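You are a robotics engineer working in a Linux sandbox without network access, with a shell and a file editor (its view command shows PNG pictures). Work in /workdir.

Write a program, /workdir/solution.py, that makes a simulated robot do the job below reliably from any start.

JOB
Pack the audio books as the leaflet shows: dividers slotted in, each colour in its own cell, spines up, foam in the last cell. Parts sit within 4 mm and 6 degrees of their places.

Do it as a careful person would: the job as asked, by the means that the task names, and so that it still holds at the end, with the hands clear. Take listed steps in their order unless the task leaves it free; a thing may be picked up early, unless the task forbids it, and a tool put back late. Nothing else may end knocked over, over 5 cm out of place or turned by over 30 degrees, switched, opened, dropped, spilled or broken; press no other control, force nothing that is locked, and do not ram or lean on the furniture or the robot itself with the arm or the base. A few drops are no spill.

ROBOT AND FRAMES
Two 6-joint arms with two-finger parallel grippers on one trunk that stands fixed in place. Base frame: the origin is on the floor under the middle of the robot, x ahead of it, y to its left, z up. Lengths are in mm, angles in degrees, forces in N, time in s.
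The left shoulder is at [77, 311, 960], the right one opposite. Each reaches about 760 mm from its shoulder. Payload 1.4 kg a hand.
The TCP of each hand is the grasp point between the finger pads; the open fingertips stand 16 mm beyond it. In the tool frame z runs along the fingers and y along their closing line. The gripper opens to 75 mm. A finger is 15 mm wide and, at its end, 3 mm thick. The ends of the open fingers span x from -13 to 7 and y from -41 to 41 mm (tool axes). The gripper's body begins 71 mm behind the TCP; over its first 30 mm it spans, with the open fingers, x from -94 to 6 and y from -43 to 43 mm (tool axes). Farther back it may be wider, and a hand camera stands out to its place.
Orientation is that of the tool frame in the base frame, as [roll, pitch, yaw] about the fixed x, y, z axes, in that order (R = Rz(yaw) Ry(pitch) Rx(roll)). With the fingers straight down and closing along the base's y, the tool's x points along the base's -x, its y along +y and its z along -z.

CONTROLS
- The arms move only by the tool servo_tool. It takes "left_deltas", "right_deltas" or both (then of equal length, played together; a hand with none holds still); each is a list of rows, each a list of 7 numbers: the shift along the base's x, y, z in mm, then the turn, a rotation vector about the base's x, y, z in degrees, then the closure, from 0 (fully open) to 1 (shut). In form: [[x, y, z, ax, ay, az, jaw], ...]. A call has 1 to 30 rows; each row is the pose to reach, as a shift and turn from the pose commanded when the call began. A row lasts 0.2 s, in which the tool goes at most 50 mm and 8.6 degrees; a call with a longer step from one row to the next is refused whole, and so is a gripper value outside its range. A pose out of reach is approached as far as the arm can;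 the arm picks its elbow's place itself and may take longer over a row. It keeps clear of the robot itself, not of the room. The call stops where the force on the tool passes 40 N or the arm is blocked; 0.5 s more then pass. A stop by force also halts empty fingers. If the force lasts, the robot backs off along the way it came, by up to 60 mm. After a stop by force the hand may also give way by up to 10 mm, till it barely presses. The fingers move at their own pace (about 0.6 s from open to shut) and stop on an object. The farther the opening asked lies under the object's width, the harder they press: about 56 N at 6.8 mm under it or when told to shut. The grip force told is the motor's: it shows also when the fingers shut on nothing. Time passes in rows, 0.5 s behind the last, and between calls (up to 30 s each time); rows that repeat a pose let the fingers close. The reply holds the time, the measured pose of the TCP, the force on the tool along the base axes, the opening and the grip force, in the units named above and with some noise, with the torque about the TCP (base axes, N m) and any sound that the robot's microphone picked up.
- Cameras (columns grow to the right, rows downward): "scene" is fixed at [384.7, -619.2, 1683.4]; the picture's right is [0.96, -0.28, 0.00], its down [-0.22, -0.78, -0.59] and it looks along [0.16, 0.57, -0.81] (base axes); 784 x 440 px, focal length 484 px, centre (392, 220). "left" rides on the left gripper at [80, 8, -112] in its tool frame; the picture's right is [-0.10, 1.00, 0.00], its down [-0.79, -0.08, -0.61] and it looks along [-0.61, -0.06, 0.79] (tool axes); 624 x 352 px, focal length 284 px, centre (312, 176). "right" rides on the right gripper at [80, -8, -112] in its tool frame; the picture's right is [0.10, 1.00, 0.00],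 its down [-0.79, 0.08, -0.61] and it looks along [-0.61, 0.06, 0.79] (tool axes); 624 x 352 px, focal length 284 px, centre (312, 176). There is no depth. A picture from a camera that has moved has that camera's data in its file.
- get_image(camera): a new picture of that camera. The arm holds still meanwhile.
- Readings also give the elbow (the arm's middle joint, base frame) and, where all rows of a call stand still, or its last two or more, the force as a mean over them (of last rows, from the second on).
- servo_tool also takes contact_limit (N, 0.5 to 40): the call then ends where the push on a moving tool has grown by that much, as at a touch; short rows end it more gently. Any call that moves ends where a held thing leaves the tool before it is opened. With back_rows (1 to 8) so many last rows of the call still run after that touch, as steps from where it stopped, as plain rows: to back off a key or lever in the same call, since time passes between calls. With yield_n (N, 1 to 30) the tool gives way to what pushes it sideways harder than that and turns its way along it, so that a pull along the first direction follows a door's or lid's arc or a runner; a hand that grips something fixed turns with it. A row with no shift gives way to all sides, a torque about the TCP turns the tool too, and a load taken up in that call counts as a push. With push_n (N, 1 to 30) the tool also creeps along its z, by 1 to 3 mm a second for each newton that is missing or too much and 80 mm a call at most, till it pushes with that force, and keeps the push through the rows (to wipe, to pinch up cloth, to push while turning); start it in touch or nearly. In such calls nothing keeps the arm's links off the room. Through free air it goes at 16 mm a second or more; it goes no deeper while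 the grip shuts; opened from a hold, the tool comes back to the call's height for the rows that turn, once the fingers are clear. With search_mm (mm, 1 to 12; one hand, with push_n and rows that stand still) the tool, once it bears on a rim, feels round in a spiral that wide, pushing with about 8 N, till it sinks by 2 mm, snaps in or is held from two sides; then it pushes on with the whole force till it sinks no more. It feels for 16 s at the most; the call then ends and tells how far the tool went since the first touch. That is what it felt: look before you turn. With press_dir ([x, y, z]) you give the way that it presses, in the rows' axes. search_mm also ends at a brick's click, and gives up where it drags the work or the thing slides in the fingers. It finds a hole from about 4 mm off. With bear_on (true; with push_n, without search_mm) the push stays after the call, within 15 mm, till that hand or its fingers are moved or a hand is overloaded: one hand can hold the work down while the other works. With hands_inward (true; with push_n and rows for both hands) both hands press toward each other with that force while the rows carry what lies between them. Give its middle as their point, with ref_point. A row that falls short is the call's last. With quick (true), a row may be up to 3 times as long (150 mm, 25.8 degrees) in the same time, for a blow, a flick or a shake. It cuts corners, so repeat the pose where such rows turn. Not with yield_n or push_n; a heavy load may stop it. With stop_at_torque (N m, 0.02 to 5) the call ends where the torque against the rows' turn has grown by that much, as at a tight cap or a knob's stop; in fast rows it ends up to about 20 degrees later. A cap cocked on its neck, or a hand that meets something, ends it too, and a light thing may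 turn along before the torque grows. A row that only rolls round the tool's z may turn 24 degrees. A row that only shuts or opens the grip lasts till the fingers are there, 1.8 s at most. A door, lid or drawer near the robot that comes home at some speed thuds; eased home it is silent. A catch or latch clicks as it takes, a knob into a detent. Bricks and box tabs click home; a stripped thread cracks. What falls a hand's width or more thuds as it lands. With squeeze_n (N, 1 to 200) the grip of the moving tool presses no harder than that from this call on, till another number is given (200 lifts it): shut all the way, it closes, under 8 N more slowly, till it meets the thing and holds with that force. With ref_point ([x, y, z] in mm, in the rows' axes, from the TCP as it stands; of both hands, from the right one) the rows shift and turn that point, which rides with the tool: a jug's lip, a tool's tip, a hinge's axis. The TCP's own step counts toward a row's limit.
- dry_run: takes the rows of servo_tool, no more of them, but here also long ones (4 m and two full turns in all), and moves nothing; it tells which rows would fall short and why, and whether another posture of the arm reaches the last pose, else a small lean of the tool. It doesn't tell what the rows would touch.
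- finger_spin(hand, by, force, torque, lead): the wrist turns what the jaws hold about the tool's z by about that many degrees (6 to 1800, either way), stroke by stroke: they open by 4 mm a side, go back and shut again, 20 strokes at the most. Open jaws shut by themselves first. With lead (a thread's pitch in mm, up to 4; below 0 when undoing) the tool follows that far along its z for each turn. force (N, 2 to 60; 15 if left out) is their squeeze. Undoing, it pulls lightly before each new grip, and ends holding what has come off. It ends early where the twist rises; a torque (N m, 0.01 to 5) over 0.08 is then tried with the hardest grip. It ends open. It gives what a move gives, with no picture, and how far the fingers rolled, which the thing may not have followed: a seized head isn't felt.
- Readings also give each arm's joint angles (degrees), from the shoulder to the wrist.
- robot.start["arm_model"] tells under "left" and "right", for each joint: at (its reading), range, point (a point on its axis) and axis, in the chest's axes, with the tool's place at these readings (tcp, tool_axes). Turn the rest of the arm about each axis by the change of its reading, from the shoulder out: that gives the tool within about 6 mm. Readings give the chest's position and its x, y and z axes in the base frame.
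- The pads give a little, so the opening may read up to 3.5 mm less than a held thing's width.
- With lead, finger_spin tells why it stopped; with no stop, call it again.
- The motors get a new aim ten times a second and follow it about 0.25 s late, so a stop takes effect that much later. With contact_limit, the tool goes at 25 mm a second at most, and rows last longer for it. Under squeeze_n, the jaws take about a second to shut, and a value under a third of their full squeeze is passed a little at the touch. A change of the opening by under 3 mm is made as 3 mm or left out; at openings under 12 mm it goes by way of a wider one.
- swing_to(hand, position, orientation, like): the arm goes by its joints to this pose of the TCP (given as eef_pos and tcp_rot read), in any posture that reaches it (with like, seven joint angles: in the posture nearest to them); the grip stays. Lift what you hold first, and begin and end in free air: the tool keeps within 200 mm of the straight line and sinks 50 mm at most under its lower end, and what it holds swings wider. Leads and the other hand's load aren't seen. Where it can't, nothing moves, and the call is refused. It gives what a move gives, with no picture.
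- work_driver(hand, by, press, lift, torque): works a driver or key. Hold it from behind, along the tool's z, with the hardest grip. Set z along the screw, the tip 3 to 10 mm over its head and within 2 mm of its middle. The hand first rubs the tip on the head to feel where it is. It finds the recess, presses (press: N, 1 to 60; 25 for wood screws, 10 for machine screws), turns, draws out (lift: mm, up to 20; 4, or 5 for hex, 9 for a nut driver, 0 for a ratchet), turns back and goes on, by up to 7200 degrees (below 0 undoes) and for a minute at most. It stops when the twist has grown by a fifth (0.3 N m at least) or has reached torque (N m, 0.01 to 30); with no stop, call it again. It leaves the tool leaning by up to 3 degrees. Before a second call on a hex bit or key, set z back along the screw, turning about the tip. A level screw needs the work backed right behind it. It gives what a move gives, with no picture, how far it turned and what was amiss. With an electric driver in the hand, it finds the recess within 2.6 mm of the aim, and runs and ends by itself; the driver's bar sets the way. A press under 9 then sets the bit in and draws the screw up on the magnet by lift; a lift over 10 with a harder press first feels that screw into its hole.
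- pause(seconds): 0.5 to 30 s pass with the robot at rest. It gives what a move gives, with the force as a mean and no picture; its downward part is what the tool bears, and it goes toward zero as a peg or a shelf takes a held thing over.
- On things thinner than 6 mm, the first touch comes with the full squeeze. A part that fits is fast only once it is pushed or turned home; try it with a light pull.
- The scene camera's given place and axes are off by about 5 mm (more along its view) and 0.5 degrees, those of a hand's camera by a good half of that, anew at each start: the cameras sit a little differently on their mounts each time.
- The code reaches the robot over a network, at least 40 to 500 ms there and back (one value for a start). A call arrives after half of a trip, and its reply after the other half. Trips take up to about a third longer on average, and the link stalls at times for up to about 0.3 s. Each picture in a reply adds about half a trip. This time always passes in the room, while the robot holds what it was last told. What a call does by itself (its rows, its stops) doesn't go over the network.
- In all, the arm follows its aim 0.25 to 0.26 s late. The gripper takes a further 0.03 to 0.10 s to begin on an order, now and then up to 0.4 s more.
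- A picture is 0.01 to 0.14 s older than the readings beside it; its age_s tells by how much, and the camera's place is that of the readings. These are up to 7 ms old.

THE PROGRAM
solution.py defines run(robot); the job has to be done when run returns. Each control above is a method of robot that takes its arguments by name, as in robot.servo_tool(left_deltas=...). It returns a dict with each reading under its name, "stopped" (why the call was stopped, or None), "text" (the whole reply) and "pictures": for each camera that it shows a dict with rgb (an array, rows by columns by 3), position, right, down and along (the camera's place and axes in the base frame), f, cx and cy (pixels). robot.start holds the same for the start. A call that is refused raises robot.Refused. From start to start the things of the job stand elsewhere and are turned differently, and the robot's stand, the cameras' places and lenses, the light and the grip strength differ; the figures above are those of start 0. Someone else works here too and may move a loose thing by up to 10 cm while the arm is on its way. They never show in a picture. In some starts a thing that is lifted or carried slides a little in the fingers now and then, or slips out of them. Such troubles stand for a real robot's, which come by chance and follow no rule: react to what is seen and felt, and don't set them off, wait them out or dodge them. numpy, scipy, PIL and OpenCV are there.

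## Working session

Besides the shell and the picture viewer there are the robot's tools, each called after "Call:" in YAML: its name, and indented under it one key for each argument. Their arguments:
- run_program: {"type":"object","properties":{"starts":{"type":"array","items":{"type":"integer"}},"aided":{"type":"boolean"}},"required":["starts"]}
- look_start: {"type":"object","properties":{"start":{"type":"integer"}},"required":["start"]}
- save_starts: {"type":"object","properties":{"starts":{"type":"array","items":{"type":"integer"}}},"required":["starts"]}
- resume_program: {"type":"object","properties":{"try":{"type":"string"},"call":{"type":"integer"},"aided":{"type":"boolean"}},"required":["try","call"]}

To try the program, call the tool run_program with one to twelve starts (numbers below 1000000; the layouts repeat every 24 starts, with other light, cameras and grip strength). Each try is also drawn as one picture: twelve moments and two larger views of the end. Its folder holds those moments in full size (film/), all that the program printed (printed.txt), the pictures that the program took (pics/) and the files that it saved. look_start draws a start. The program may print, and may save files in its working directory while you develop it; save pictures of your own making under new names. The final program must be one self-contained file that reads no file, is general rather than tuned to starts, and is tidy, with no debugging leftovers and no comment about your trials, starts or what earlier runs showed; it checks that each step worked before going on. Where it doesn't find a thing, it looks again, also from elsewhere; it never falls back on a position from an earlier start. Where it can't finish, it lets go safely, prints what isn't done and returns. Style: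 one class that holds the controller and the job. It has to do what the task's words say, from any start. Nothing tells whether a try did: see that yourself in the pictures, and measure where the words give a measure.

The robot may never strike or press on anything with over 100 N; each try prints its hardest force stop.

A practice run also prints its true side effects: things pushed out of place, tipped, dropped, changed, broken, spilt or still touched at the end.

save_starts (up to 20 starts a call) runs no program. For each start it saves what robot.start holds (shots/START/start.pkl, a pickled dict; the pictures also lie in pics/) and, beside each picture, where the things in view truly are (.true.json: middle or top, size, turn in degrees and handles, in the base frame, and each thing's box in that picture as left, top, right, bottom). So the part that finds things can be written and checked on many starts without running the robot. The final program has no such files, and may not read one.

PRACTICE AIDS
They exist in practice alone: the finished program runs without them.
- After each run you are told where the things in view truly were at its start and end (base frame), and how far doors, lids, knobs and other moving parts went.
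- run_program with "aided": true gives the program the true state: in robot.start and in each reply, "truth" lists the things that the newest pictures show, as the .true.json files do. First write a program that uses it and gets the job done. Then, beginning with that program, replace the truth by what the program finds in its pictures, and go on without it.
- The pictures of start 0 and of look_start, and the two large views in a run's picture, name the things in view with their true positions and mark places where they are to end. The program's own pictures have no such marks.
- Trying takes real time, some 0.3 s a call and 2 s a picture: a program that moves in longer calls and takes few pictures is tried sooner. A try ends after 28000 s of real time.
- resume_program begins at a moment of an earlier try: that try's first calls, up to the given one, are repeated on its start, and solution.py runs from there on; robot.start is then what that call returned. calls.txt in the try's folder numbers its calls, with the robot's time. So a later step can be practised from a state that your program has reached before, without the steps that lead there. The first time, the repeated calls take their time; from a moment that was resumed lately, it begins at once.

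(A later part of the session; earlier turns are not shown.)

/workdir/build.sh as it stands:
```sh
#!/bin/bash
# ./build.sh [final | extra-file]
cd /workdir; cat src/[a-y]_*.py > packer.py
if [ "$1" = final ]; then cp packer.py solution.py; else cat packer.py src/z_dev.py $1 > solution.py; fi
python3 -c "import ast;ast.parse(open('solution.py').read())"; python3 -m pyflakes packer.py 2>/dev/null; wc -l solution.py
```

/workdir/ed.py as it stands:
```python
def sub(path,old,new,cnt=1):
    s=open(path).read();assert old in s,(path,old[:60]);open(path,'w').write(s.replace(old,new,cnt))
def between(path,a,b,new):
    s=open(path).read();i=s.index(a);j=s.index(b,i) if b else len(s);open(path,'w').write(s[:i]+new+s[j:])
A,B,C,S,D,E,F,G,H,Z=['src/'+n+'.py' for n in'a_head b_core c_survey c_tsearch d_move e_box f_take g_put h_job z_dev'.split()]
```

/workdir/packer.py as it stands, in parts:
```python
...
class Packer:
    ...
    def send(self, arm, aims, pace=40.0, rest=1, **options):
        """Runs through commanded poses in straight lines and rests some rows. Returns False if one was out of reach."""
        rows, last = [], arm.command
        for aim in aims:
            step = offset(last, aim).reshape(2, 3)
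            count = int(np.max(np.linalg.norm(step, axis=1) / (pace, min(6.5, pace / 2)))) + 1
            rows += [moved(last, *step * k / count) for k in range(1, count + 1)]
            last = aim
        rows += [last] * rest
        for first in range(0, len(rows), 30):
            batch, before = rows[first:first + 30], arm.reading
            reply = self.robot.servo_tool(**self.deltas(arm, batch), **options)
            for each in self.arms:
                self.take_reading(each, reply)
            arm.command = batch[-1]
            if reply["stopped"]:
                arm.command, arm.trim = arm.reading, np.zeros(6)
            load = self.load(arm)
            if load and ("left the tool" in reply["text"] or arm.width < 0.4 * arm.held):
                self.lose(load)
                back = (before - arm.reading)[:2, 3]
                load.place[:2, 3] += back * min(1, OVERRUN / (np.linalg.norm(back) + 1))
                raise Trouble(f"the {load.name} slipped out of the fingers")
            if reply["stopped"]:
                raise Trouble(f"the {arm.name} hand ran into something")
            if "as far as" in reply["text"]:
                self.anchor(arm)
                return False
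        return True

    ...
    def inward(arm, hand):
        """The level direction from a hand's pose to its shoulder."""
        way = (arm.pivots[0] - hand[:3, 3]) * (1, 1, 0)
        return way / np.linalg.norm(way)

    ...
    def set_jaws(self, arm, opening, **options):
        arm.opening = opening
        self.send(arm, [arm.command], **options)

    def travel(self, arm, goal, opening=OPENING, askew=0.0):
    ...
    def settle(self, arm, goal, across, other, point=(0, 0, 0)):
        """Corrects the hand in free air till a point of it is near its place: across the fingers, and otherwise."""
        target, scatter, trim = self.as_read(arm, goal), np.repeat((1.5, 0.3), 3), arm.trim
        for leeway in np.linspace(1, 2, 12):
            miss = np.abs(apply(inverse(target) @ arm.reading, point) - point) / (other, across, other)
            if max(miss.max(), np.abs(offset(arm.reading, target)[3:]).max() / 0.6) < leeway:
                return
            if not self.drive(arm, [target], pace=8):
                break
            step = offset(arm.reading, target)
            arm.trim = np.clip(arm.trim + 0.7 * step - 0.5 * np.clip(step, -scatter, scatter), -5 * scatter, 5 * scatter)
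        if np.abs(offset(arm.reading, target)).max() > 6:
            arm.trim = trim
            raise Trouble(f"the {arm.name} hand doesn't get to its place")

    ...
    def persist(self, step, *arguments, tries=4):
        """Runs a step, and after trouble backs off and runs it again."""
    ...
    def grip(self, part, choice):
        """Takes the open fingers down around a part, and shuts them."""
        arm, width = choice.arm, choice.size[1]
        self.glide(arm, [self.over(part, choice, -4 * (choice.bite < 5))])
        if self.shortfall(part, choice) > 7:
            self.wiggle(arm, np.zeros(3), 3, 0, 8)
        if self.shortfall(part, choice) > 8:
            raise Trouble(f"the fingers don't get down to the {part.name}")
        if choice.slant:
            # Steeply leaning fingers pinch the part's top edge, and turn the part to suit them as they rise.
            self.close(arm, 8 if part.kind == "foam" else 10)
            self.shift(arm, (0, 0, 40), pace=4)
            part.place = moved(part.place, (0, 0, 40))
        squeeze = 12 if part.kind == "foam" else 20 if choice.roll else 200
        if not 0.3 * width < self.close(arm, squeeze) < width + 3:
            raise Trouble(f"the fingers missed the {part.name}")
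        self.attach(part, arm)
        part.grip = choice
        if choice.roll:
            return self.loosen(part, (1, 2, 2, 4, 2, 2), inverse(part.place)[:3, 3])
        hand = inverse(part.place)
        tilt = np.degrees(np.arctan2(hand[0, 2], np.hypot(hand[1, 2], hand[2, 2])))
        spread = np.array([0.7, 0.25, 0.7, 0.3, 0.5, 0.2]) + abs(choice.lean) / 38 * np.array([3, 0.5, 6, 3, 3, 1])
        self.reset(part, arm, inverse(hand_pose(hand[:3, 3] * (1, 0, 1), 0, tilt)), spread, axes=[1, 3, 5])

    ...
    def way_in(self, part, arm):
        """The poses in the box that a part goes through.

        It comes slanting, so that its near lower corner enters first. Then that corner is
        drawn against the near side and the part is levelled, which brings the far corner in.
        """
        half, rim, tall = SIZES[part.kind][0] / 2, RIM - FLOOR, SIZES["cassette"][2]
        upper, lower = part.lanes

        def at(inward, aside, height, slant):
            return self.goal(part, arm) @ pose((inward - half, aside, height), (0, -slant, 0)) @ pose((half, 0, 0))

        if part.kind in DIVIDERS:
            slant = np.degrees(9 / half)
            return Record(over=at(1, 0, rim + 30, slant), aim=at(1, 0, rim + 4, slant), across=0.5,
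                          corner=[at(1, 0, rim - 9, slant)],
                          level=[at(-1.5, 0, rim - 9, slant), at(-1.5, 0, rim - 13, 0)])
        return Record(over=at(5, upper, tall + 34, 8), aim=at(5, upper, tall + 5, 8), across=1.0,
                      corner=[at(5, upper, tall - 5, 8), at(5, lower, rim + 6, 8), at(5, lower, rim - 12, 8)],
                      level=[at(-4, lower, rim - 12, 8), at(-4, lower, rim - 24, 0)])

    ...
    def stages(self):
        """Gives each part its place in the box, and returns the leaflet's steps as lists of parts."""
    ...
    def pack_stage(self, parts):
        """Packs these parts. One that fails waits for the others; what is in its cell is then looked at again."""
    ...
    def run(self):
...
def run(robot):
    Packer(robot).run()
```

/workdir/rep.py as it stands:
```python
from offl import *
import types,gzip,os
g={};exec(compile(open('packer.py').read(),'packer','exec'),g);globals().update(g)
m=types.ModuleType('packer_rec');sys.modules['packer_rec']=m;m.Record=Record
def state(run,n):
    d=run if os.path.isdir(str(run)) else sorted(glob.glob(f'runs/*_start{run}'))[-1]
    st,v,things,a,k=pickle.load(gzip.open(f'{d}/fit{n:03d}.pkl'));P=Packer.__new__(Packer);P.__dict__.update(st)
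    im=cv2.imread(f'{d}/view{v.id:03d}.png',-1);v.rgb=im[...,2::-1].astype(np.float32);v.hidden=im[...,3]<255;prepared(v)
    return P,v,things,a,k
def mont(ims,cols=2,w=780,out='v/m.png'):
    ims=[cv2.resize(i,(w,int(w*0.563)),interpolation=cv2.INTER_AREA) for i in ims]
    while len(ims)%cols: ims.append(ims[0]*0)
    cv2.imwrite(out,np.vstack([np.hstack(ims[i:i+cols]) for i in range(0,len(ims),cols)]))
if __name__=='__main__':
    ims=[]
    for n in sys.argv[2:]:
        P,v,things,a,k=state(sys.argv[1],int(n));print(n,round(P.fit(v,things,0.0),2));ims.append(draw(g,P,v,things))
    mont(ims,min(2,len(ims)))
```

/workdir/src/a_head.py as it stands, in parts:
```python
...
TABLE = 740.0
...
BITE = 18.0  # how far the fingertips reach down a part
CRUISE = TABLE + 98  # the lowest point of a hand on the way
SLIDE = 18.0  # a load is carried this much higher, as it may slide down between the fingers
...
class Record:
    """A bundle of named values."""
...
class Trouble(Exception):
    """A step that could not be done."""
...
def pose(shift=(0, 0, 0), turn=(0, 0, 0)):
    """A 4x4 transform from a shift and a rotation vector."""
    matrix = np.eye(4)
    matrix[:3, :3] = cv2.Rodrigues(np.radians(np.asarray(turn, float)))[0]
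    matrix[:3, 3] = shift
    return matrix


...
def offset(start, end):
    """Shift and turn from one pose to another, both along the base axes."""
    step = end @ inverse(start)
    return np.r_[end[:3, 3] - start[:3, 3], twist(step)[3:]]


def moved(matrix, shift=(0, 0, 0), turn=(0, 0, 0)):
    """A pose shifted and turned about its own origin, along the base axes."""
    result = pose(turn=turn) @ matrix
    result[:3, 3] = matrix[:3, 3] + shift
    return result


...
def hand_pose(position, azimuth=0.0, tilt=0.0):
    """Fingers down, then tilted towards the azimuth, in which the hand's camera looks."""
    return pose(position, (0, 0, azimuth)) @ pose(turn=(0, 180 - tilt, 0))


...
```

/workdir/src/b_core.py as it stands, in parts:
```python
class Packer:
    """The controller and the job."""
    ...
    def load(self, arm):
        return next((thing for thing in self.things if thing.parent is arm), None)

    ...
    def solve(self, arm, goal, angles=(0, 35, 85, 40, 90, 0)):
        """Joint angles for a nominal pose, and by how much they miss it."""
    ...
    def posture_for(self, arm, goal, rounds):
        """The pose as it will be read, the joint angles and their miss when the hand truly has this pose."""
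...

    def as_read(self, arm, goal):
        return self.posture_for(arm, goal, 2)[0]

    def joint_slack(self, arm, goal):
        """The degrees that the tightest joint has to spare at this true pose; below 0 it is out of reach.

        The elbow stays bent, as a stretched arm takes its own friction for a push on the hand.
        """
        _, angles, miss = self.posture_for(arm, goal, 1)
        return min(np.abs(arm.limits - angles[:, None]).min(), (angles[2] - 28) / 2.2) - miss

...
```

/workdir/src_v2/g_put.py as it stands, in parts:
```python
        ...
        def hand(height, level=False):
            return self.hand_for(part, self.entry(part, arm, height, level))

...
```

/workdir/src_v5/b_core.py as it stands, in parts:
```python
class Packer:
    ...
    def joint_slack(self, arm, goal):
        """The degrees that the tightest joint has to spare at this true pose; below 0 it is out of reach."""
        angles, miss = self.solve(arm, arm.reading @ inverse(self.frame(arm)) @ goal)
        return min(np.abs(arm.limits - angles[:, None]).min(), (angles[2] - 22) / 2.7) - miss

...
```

```bash
cd /workdir; export OMP_NUM_THREADS=1 OPENBLAS_NUM_THREADS=1; python3 - <<'E'
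from ed import *
sub(B,'''    def as_read(self, arm, goal):
        return self.posture_for(arm, goal, 2)[0]
''','''    def as_read(self, arm, goal):
        """The reading to aim at for a true pose. The hand is tilted a little where the elbow would be stretched."""
        reading, angles, _ = self.posture_for(arm, goal, 2)
        for _ in range(4):
            if angles[2] > ELBOW:
                break
            reading = moved(reading, turn=np.cross((0, 0, 1), self.inward(arm, reading)))
            angles = self.solve(arm, reading)[0]
        return reading
''',1)
sub(B,'''below 0 it is out of reach.

        The elbow stays bent, as a stretched arm takes its own friction for a push on the hand.
        """''','''below 0 it is out of reach."""''',1)
sub(B,'(angles[2] - 28) / 2.2','(angles[2] - ELBOW) / 2.2',1)
sub(A,'CRUISE = TABLE','ELBOW = 28.0  # the least angle of the elbow; a stretched arm takes its own friction for a push on the hand\nCRUISE = TABLE',1)
sub(D,'''            arm.trim = np.clip(arm.trim + 0.7 * step - 0.5 * np.clip(step, -scatter, scatter), -5 * scatter, 5 * scatter)
''','''            change = 0.7 * step - 0.5 * np.clip(step, -scatter, scatter)
            arm.trim = np.clip(arm.trim + change, -10 * scatter, 10 * scatter)
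''',1)
sub(D,'''            load = self.load(arm)
            if load and ("left the tool" in reply["text"] or arm.width < 0.4 * arm.held):''','''            load, loose = self.load(arm), "left the tool" in reply["text"]
            if load and (loose or arm.width < 0.4 * arm.held):''',1)
sub(D,'''            if reply["stopped"]:
                raise Trouble(f"the {arm.name} hand ran''','''            if loose:
                return False
            if reply["stopped"]:
                raise Trouble(f"the {arm.name} hand ran''',1)
sub(D,'Runs through commanded poses in straight lines and rests some rows. Returns False if one was out of reach.','Runs through commanded poses in straight lines and rests some rows. Returns whether all rows were run.',1)
sub(D,'''        arm.opening = opening
        self.send(arm, [arm.command], **options)
''','''        """Opens or shuts the fingers. A part that turns between them can end the call before they are there."""
        arm.opening = opening
        for _ in range(3):
            if self.send(arm, [arm.command], **options):
                break
''',1)
sub(F,'squeeze = 12 if part.kind == "foam"','squeeze = self.FS if part.kind == "foam"',1)
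sub(G,'''        return Record(over=at(5, upper''','''        inward = self.FI if part.kind == "foam" else -4
        return Record(over=at(5, upper''',1)
sub(G,'level=[at(-4, lower, rim - 12, 8), at(-4, lower, rim - 24, 0)]','level=[at(inward, lower, rim - 12, 8), at(inward, lower, rim - 24, 0)]',1)
E
cat > ex12.py <<'E'
Packer.FS=12;Packer.FI=-4
def _main(P):
    P.persist(P.survey);P.persist(P.read_label,tries=6)
    st=P.stages()
    for parts in st[:2]: P.pack_stage(parts)
    f=P.foam;V=[(12,-4),(12,-1),(30,-4),(30,-1),(30,-2.5)];k=int(abs(P.robot.start['left_eef_pos'][2])*10)
    for n in range(10):
        P.FS,P.FI=V[(k+n)%5];print('VAR',P.FS,P.FI)
        P.pack_stage([f])
        P.persist(P.clear_away,f)
E
./build.sh ex12.py; python3 - <<'E'
from rep import *
P,v,things,a,k=state('runs/034_start247',467)
arm=P.arms[0]
for x in range(540,600,8):
    h=hand_pose((x,300,816),0,5);r=P.as_read(arm,h);print(x,P.posture_for(arm,h,2)[1][2].round(),P.solve(arm,r)[0][2].round(),offset(P.posture_for(arm,h,2)[0],r).round(1))
E
```

```text
2267 solution.py
540 57.0 57.0 [ 0.  0.  0. -0.  0.  0.]
548 52.0 52.0 [ 0.  0.  0. -0. -0. -0.]
556 47.0 47.0 [ 0.  0.  0.  0. -0. -0.]
564 40.0 40.0 [ 0.  0.  0.  0. -0.  0.]
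572 31.0 31.0 [ 0.  0.  0.  0.  0. -0.]
580 13.0 31.0 [ 0.   0.   0.   0.1 -2.   0. ]
588 3.0 32.0 [ 0.   0.   0.   0.1 -4.  -0. ]
596 42.0 7.0 [0. 0. 0. 0. 0. 0.]
```

Call:
run_program:
  starts: [393,397,386,388,403,390]
  aided: true

```text
start 393: the program ran to its end; ended at 1212 s after 531 calls; force stops 0; side effects: none; picture: runs/039_start393/film.png
truly, at the start (base frame, mm): cassette box middle [647.0, 32.0, 768.0], turned 87.0 degrees; comb divider middle [495.0, 392.0, 770.0], turned 0.0 degrees; cross divider middle [495.0, 432.0, 770.0], turned 0.0 degrees; cross divider middle [495.0, -332.0, 770.0], turned 0.0 degrees; cross divider middle [495.0, -372.0, 770.0], turned 0.0 degrees; boxed cassette middle [429.0, -205.0, 781.0], turned -90.0 degrees; boxed cassette middle [561.0, 345.0, 781.0], turned -90.0 degrees; boxed cassette middle [561.0, -285.0, 781.0], turned -90.0 degrees; boxed cassette middle [561.0, 305.0, 781.0], turned -90.0 degrees; boxed cassette middle [429.0, -245.0, 781.0], turned -90.0 degrees; boxed cassette middle [429.0, 345.0, 781.0], turned -90.0 degrees; boxed cassette middle [429.0, -285.0, 781.0], turned -90.0 degrees; boxed cassette middle [561.0, 265.0, 781.0], turned -90.0 degrees; boxed cassette middle [429.0, 305.0, 781.0], turned -90.0 degrees; boxed cassette middle [561.0, -205.0, 781.0], turned -90.0 degrees; boxed cassette middle [429.0, -165.0, 781.0], turned -90.0 degrees
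truly, at the end (base frame, mm): cassette box middle [449.0, 1.0, 768.0], turned 90.0 degrees; comb divider middle [449.0, 2.0, 773.0], turned -90.0 degrees; cross divider middle [449.0, 42.0, 773.0], turned 0.0 degrees; cross divider middle [449.0, 1.0, 773.0], turned 0.0 degrees; cross divider middle [448.0, -39.0, 773.0], turned 0.0 degrees; boxed cassette middle [429.0, -205.0, 781.0], turned -90.0 degrees; boxed cassette middle [561.0, 345.0, 781.0], turned -90.0 degrees; boxed cassette middle [561.0, -285.0, 781.0], turned -90.0 degrees; boxed cassette middle [561.0, 305.0, 781.0], turned -90.0 degrees; boxed cassette middle [429.0, -245.0, 781.0], turned -90.0 degrees; boxed cassette middle [429.0, 345.0, 781.0], turned -90.0 degrees; boxed cassette middle [561.0, 265.0, 781.0], turned -90.0 degrees; boxed cassette middle [429.0, 305.0, 781.0], turned -90.0 degrees; boxed cassette middle [561.0, -205.0, 781.0], turned -90.0 degrees; boxed cassette middle [429.0, -165.0, 781.0], turned -90.0 degrees; boxed cassette middle [561.0, -245.0, 781.0], turned -90.0 degrees

start 397: the program ran to its end; ended at 1980 s after 1029 calls; force stops 0; side effects: none; picture: runs/039_start397/film.png
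truly, at the start (base frame, mm): cassette box middle [621.0, 90.0, 768.0], turned 93.0 degrees; comb divider middle [495.0, 442.0, 770.0], turned 0.0 degrees; cross divider middle [495.0, 482.0, 770.0], turned 0.0 degrees; cross divider middle [495.0, -282.0, 770.0], turned 0.0 degrees; cross divider middle [495.0, -322.0, 770.0], turned 0.0 degrees; boxed cassette middle [429.0, -155.0, 781.0], turned -90.0 degrees; boxed cassette middle [561.0, 395.0, 781.0], turned -90.0 degrees; boxed cassette middle [561.0, -235.0, 781.0], turned -90.0 degrees; boxed cassette middle [561.0, 355.0, 781.0], turned -90.0 degrees; boxed cassette middle [429.0, -195.0, 781.0], turned -90.0 degrees; boxed cassette middle [429.0, 395.0, 781.0], turned -90.0 degrees; boxed cassette middle [429.0, -235.0, 781.0], turned -90.0 degrees; boxed cassette middle [561.0, 315.0, 781.0], turned -90.0 degrees; boxed cassette middle [429.0, 355.0, 781.0], turned -90.0 degrees; boxed cassette middle [561.0, -155.0, 781.0], turned -90.0 degrees; boxed cassette middle [429.0, -115.0, 781.0], turned -90.0 degrees
truly, at the end (base frame, mm): cassette box middle [453.0, 40.0, 768.0], turned 91.0 degrees; comb divider middle [453.0, 41.0, 773.0], turned -89.0 degrees; cross divider middle [451.0, 81.0, 773.0], turned 1.0 degrees; cross divider middle [452.0, 40.0, 773.0], turned 1.0 degrees; cross divider middle [452.0, -1.0, 773.0], turned 1.0 degrees; boxed cassette middle [429.0, -155.0, 781.0], turned -90.0 degrees; boxed cassette middle [561.0, 394.0, 781.0], turned -90.0 degrees; boxed cassette middle [561.0, -235.0, 781.0], turned -90.0 degrees; boxed cassette middle [561.0, 354.0, 781.0], turned -90.0 degrees; boxed cassette middle [429.0, -195.0, 781.0], turned -90.0 degrees; boxed cassette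 middle [429.0, 393.0, 781.0], turned -90.0 degrees; boxed cassette middle [561.0, 314.0, 781.0], turned -90.0 degrees; boxed cassette middle [429.0, 353.0, 781.0], turned -90.0 degrees; boxed cassette middle [561.0, -155.0, 781.0], turned -90.0 degrees; boxed cassette middle [429.0, -115.0, 781.0], turned -90.0 degrees; boxed cassette middle [561.0, -195.0, 781.0], turned -90.0 degrees

start 386: the program ran to its end; ended at 786 s after 342 calls; force stops 0; side effects: none; picture: runs/039_start386/film.png
truly, at the start (base frame, mm): cassette box middle [597.0, 65.0, 768.0], turned -87.0 degrees; comb divider middle [495.0, 441.0, 770.0], turned 0.0 degrees; cross divider middle [495.0, 481.0, 770.0], turned 0.0 degrees; cross divider middle [495.0, -282.0, 770.0], turned 0.0 degrees; cross divider middle [495.0, -322.0, 770.0], turned 0.0 degrees; boxed cassette middle [429.0, -155.0, 781.0], turned -90.0 degrees; boxed cassette middle [561.0, 394.0, 781.0], turned -90.0 degrees; boxed cassette middle [561.0, -235.0, 781.0], turned -90.0 degrees; boxed cassette middle [561.0, 354.0, 781.0], turned -90.0 degrees; boxed cassette middle [429.0, -195.0, 781.0], turned -90.0 degrees; boxed cassette middle [429.0, 394.0, 781.0], turned -90.0 degrees; boxed cassette middle [429.0, -235.0, 781.0], turned -90.0 degrees; boxed cassette middle [561.0, 314.0, 781.0], turned -90.0 degrees; boxed cassette middle [429.0, 354.0, 781.0], turned -90.0 degrees; boxed cassette middle [561.0, -155.0, 781.0], turned -90.0 degrees; boxed cassette middle [429.0, -115.0, 781.0], turned -90.0 degrees
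truly, at the end (base frame, mm): cassette box middle [453.0, 23.0, 768.0], turned -89.0 degrees; comb divider middle [454.0, 23.0, 773.0], turned -89.0 degrees; cross divider middle [453.0, 65.0, 773.0], turned 1.0 degrees; cross divider middle [454.0, 23.0, 773.0], turned 1.0 degrees; cross divider middle [455.0, -18.0, 773.0], turned 1.0 degrees; boxed cassette middle [429.0, -155.0, 781.0], turned -90.0 degrees; boxed cassette middle [561.0, 394.0, 781.0], turned -90.0 degrees; boxed cassette middle [561.0, -235.0, 781.0], turned -90.0 degrees; boxed cassette middle [561.0, 354.0, 781.0], turned -90.0 degrees; boxed cassette middle [429.0, -195.0, 781.0], turned -90.0 degrees; boxed cassette middle [429.0, -235.0, 781.0], turned -90.0 degrees; boxed cassette middle [561.0, 314.0, 781.0], turned -90.0 degrees; boxed cassette middle [561.0, -155.0, 781.0], turned -90.0 degrees; boxed cassette middle [429.0, -115.0, 781.0], turned -90.0 degrees; boxed cassette middle [561.0, -195.0, 781.0], turned -90.0 degrees; boxed cassette middle [429.0, 273.0, 781.0], turned -90.0 degrees

start 388: the program ran to its end; ended at 1040 s after 533 calls; force stops 0; side effects: none; picture: runs/039_start388/film.png
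truly, at the start (base frame, mm): cassette box middle [619.0, 57.0, 768.0], turned -78.0 degrees; comb divider middle [445.0, 442.0, 770.0], turned 0.0 degrees; cross divider middle [445.0, 482.0, 770.0], turned 0.0 degrees; cross divider middle [445.0, -282.0, 770.0], turned 0.0 degrees; cross divider middle [445.0, -322.0, 770.0], turned 0.0 degrees; boxed cassette middle [379.0, -155.0, 781.0], turned -90.0 degrees; boxed cassette middle [511.0, 395.0, 781.0], turned -90.0 degrees; boxed cassette middle [511.0, -235.0, 781.0], turned -90.0 degrees; boxed cassette middle [511.0, 355.0, 781.0], turned -90.0 degrees; boxed cassette middle [379.0, -195.0, 781.0], turned -90.0 degrees; boxed cassette middle [379.0, 395.0, 781.0], turned -90.0 degrees; boxed cassette middle [379.0, -235.0, 781.0], turned -90.0 degrees; boxed cassette middle [511.0, 315.0, 781.0], turned -90.0 degrees; boxed cassette middle [379.0, 355.0, 781.0], turned -90.0 degrees; boxed cassette middle [511.0, -155.0, 781.0], turned -90.0 degrees; boxed cassette middle [379.0, -115.0, 781.0], turned -90.0 degrees
truly, at the end (base frame, mm): cassette box middle [405.0, 23.0, 768.0], turned -89.0 degrees; comb divider middle [405.0, 23.0, 773.0], turned -89.0 degrees; cross divider middle [403.0, 64.0, 773.0], turned 1.0 degrees; cross divider middle [405.0, 23.0, 773.0], turned 1.0 degrees; cross divider middle [406.0, -18.0, 773.0], turned 1.0 degrees; boxed cassette middle [379.0, -155.0, 781.0], turned -90.0 degrees; boxed cassette middle [511.0, 395.0, 781.0], turned -90.0 degrees; boxed cassette middle [511.0, -235.0, 781.0], turned -90.0 degrees; boxed cassette middle [511.0, 355.0, 781.0], turned -90.0 degrees; boxed cassette middle [379.0, -195.0, 781.0], turned -90.0 degrees; boxed cassette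 middle [379.0, 395.0, 781.0], turned -90.0 degrees; boxed cassette middle [379.0, -235.0, 781.0], turned -90.0 degrees; boxed cassette middle [511.0, 315.0, 781.0], turned -90.0 degrees; boxed cassette middle [379.0, 355.0, 781.0], turned -90.0 degrees; boxed cassette middle [511.0, -155.0, 781.0], turned -90.0 degrees; boxed cassette middle [379.0, -115.0, 781.0], turned -90.0 degrees

start 403: the program ran to its end; ended at 1022 s after 533 calls; force stops 0; side effects: none; picture: runs/039_start403/film.png
truly, at the start (base frame, mm): cassette box middle [598.0, 53.0, 768.0], turned 79.0 degrees; comb divider middle [445.0, 442.0, 770.0], turned 0.0 degrees; cross divider middle [445.0, 482.0, 770.0], turned 0.0 degrees; cross divider middle [445.0, -282.0, 770.0], turned 0.0 degrees; cross divider middle [445.0, -322.0, 770.0], turned 0.0 degrees; boxed cassette middle [379.0, -155.0, 781.0], turned -90.0 degrees; boxed cassette middle [511.0, 395.0, 781.0], turned -90.0 degrees; boxed cassette middle [511.0, -235.0, 781.0], turned -90.0 degrees; boxed cassette middle [511.0, 355.0, 781.0], turned -90.0 degrees; boxed cassette middle [379.0, -195.0, 781.0], turned -90.0 degrees; boxed cassette middle [379.0, 395.0, 781.0], turned -90.0 degrees; boxed cassette middle [379.0, -235.0, 781.0], turned -90.0 degrees; boxed cassette middle [511.0, 315.0, 781.0], turned -90.0 degrees; boxed cassette middle [379.0, 355.0, 781.0], turned -90.0 degrees; boxed cassette middle [511.0, -155.0, 781.0], turned -90.0 degrees; boxed cassette middle [379.0, -115.0, 781.0], turned -90.0 degrees
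truly, at the end (base frame, mm): cassette box middle [411.0, 23.0, 768.0], turned 91.0 degrees; comb divider middle [409.0, 23.0, 773.0], turned -89.0 degrees; cross divider middle [409.0, 64.0, 773.0], turned 1.0 degrees; cross divider middle [410.0, 22.0, 773.0], turned 1.0 degrees; cross divider middle [410.0, -18.0, 773.0], turned 1.0 degrees; boxed cassette middle [379.0, -155.0, 781.0], turned -90.0 degrees; boxed cassette middle [511.0, 395.0, 781.0], turned -90.0 degrees; boxed cassette middle [511.0, -235.0, 781.0], turned -90.0 degrees; boxed cassette middle [511.0, 355.0, 781.0], turned -90.0 degrees; boxed cassette middle [379.0, 395.0, 781.0], turned -90.0 degrees; boxed cassette middle [511.0, 315.0, 781.0], turned -90.0 degrees; boxed cassette middle [379.0, 355.0, 781.0], turned -90.0 degrees; boxed cassette middle [511.0, -155.0, 781.0], turned -90.0 degrees; boxed cassette middle [379.0, -115.0, 781.0], turned -90.0 degrees; boxed cassette middle [511.0, -195.0, 781.0], turned -90.0 degrees; boxed cassette middle [379.0, 275.0, 781.0], turned -90.0 degrees

start 390: the program ran to its end; ended at 1129 s after 512 calls; force stops 0; side effects: none; picture: runs/039_start390/film.png
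truly, at the start (base frame, mm): cassette box middle [598.0, 40.0, 768.0], turned -106.0 degrees; comb divider middle [395.0, 392.0, 770.0], turned 0.0 degrees; cross divider middle [395.0, 432.0, 770.0], turned 0.0 degrees; cross divider middle [395.0, -332.0, 770.0], turned 0.0 degrees; cross divider middle [395.0, -372.0, 770.0], turned 0.0 degrees; boxed cassette middle [329.0, -205.0, 781.0], turned -90.0 degrees; boxed cassette middle [461.0, 345.0, 781.0], turned -90.0 degrees; boxed cassette middle [461.0, -285.0, 781.0], turned -90.0 degrees; boxed cassette middle [461.0, 305.0, 781.0], turned -90.0 degrees; boxed cassette middle [329.0, -245.0, 781.0], turned -90.0 degrees; boxed cassette middle [329.0, 345.0, 781.0], turned -90.0 degrees; boxed cassette middle [329.0, -285.0, 781.0], turned -90.0 degrees; boxed cassette middle [461.0, 265.0, 781.0], turned -90.0 degrees; boxed cassette middle [329.0, 305.0, 781.0], turned -90.0 degrees; boxed cassette middle [461.0, -205.0, 781.0], turned -90.0 degrees; boxed cassette middle [329.0, -165.0, 781.0], turned -90.0 degrees
truly, at the end (base frame, mm): cassette box middle [414.0, -2.0, 768.0], turned -90.0 degrees; comb divider middle [415.0, -2.0, 773.0], turned -90.0 degrees; cross divider middle [414.0, 40.0, 773.0], turned 0.0 degrees; cross divider middle [415.0, -2.0, 773.0], turned 0.0 degrees; cross divider middle [414.0, -43.0, 773.0], turned 0.0 degrees; boxed cassette middle [329.0, -205.0, 781.0], turned -90.0 degrees; boxed cassette middle [461.0, 345.0, 781.0], turned -90.0 degrees; boxed cassette middle [461.0, -285.0, 781.0], turned -90.0 degrees; boxed cassette middle [461.0, 305.0, 781.0], turned -90.0 degrees; boxed cassette middle [329.0, -245.0, 781.0], turned -90.0 degrees; boxed cassette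 middle [329.0, 345.0, 781.0], turned -90.0 degrees; boxed cassette middle [329.0, -285.0, 781.0], turned -90.0 degrees; boxed cassette middle [461.0, 265.0, 781.0], turned -90.0 degrees; boxed cassette middle [329.0, 305.0, 781.0], turned -90.0 degrees; boxed cassette middle [461.0, -205.0, 781.0], turned -90.0 degrees; boxed cassette middle [329.0, -165.0, 781.0], turned -90.0 degrees
```

```bash
cd /workdir; cat > t32.py <<'E'
import glob,re,sys,numpy as np,collections
R=collections.defaultdict(list)
for d in sorted(glob.glob(f'runs/{sys.argv[1]}_start*')):
    t=open(d+'/log.txt').read();print(d,t.strip().split('\n')[-1][:100])
    for blk in t.split('VAR ')[1:]:
        key=blk.split('\n')[0]
        tr=re.findall(r'^(?:Trying again|Left for later): (.*)',blk,re.M)
        hs=[np.array(list(map(float,x.split()))) for x in re.findall(r'seen .* in hand \[(.*?)\]',blk)]
        ins=re.findall(r'INSPECT foam m=\S+ \[(.*?)\]',blk)
        d_=hs[3]-hs[0] if len(hs)>3 else np.full(6,np.nan)
        R[key].append((tr,np.hypot(d_[0],d_[2]),abs(d_[4]),len(ins),blk.count('wiggle')))
for k,v in R.items():
    print(k,'n',len(v),'slide',np.round([x[1] for x in v],0),'rot',np.round([x[2] for x in v],0),'insp',sum(x[3] for x in v),'wig',sum(x[4] for x in v),[t for x in v for t in x[0]])
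E
python3 t32.py 039
```

```text
runs/039_start386 SETDOWN foam [401.9 -33.  747.6  -0.9  -0.4   1.1] #342
runs/039_start388 SETDOWN foam [352.9 201.9 740.    0.    0.    0. ] #533
runs/039_start390 <run_path>.Trouble: a step of the leaflet can't be finished
runs/039_start393 SETDOWN foam [389.7 150.9 740.    0.    0.    0. ] #531
runs/039_start397 SETDOWN foam [395.7 191.4 740.    0.    0.    0. ] #1029
runs/039_start403 SETDOWN foam [352.8 192.4 740.    0.    0.    0. ] #533
12 -1 n 12 slide [ 7. nan  1.  3.  1. nan  3.  4.  2.  2.  6.  4.] rot [ 1. nan  1.  2.  3. nan  1.  0.  8.  2.  0.  1.] insp 10 wig 3 ['the foam slipped out of the fingers', "the foam can't be gripped where it is", "the foam can't be gripped where it is", "the foam can't be gripped where it is", "the foam can't be gripped where it is", 'the foam caught on the rim', "the far end of the foam doesn't go in", "the far end of the foam doesn't go in", 'the foam caught on the rim', "the far end of the foam doesn't go in"]
30 -4 n 11 slide [nan nan  2.  1.  3.  1.  2.  3.  3.  3.  3.] rot [nan nan  3.  2.  2.  1.  1.  0.  2.  3.  0.] insp 9 wig 0 ["the foam can't be gripped where it is", "the left rack isn't where it was"]
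30 -1 n 11 slide [nan nan  3.  5.  1.  5.  3. 13.  2.  2.  3.] rot [nan nan  2.  5.  2.  0.  1.  6.  2.  1.  0.] insp 9 wig 0 ["the far end of the foam doesn't go in"]
30 -2.5 n 12 slide [nan nan  6.  4.  4.  9.  6.  6.  1.  3.  8.  4.] rot [nan nan  1.  4.  3.  1.  1.  2.  2.  2.  2.  1.] insp 10 wig 0 ["the foam isn't where it was"]
12 -4 n 12 slide [nan  3.  1.  1.  3.  1.  3.  1.  4.  1.  2.  4.] rot [nan  3.  1.  0.  0.  1.  0.  5. 16.  5.  0.  0.] insp 11 wig 8 ["the far end of the foam doesn't go in", "the far end of the foam doesn't go in", "the far end of the foam doesn't go in", 'the foam has slid between the fingers', 'the foam caught on the rim', 'the foam caught on the rim', 'the foam caught on the rim', "the far end of the foam doesn't go in", 'the foam caught on the rim', 'the foam caught on the rim', 'the foam caught on the rim', 'the foam caught on the rim', 'the foam caught on the rim', 'the foam caught on the rim', 'the foam caught on the rim', "the far end of the foam doesn't go in", 'the foam caught on the rim', 'the foam caught on the rim', "the far end of the foam doesn't go in", "the far end of the foam doesn't go in"]
```

```bash
cd /workdir; ls; ls src; wc -l src/*; cat build.sh; grep -n "self\.FS\|self\.FI" src/*.py
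```

```text
an1.py
an2.py
an3.py
brief.py
build.sh
cal0.py
cal1.py
cal2.py
cal3.py
cal4.py
cal5.py
crop.py
e1.py
ed.py
ex10.py
ex11.py
ex12.py
ex2.py
ex3.py
ex4.py
ex5.py
ex6.py
ex7.py
ex8.py
ex9.py
exlib.py
geo0.py
kin.py
mont.py
offl.py
packer.py
pics
plot.py
rect.py
rep.py
runs
shots
sol_keep.py
solution.py
src
src_v1
src_v2
src_v3
src_v4
src_v5
start0
summ.sh
summ2.sh
t1.py
t10.py
t11.py
t12.py
t13.py
t14.py
t15.py
t16.py
t17.py
t18.py
t19.py
t2.py
t20.py
t21.py
t22.py
t23.py
t24.py
t25.py
t26.py
t27.py
t28.py
t29.py
t3.py
t30.py
t31.py
t32.py
t4.py
t5.py
t6.py
t7.py
t8.py
t9.py
top.py
v
vis.py
a_head.py
b_core.py
c_survey.py
c_tsearch.py
d_move.py
e_box.py
f_take.py
g_put.py
h_job.py
z_dev.py
   378 src/a_head.py
   450 src/b_core.py
   196 src/c_survey.py
   163 src/c_tsearch.py
   254 src/d_move.py
   104 src/e_box.py
   359 src/f_take.py
   156 src/g_put.py
   118 src/h_job.py
    79 src/z_dev.py
  2257 total
#!/bin/bash
# ./build.sh [final | extra-file]
cd /workdir; cat src/[a-y]_*.py > packer.py
if [ "$1" = final ]; then cp packer.py solution.py; else cat packer.py src/z_dev.py $1 > solution.py; fi
python3 -c "import ast;ast.parse(open('solution.py').read())"; python3 -m pyflakes packer.py 2>/dev/null; wc -l solution.py
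src/f_take.py:215:        squeeze = self.FS if part.kind == "foam" else 20 if choice.roll else 200
src/g_put.py:26:        inward = self.FI if part.kind == "foam" else -4
```

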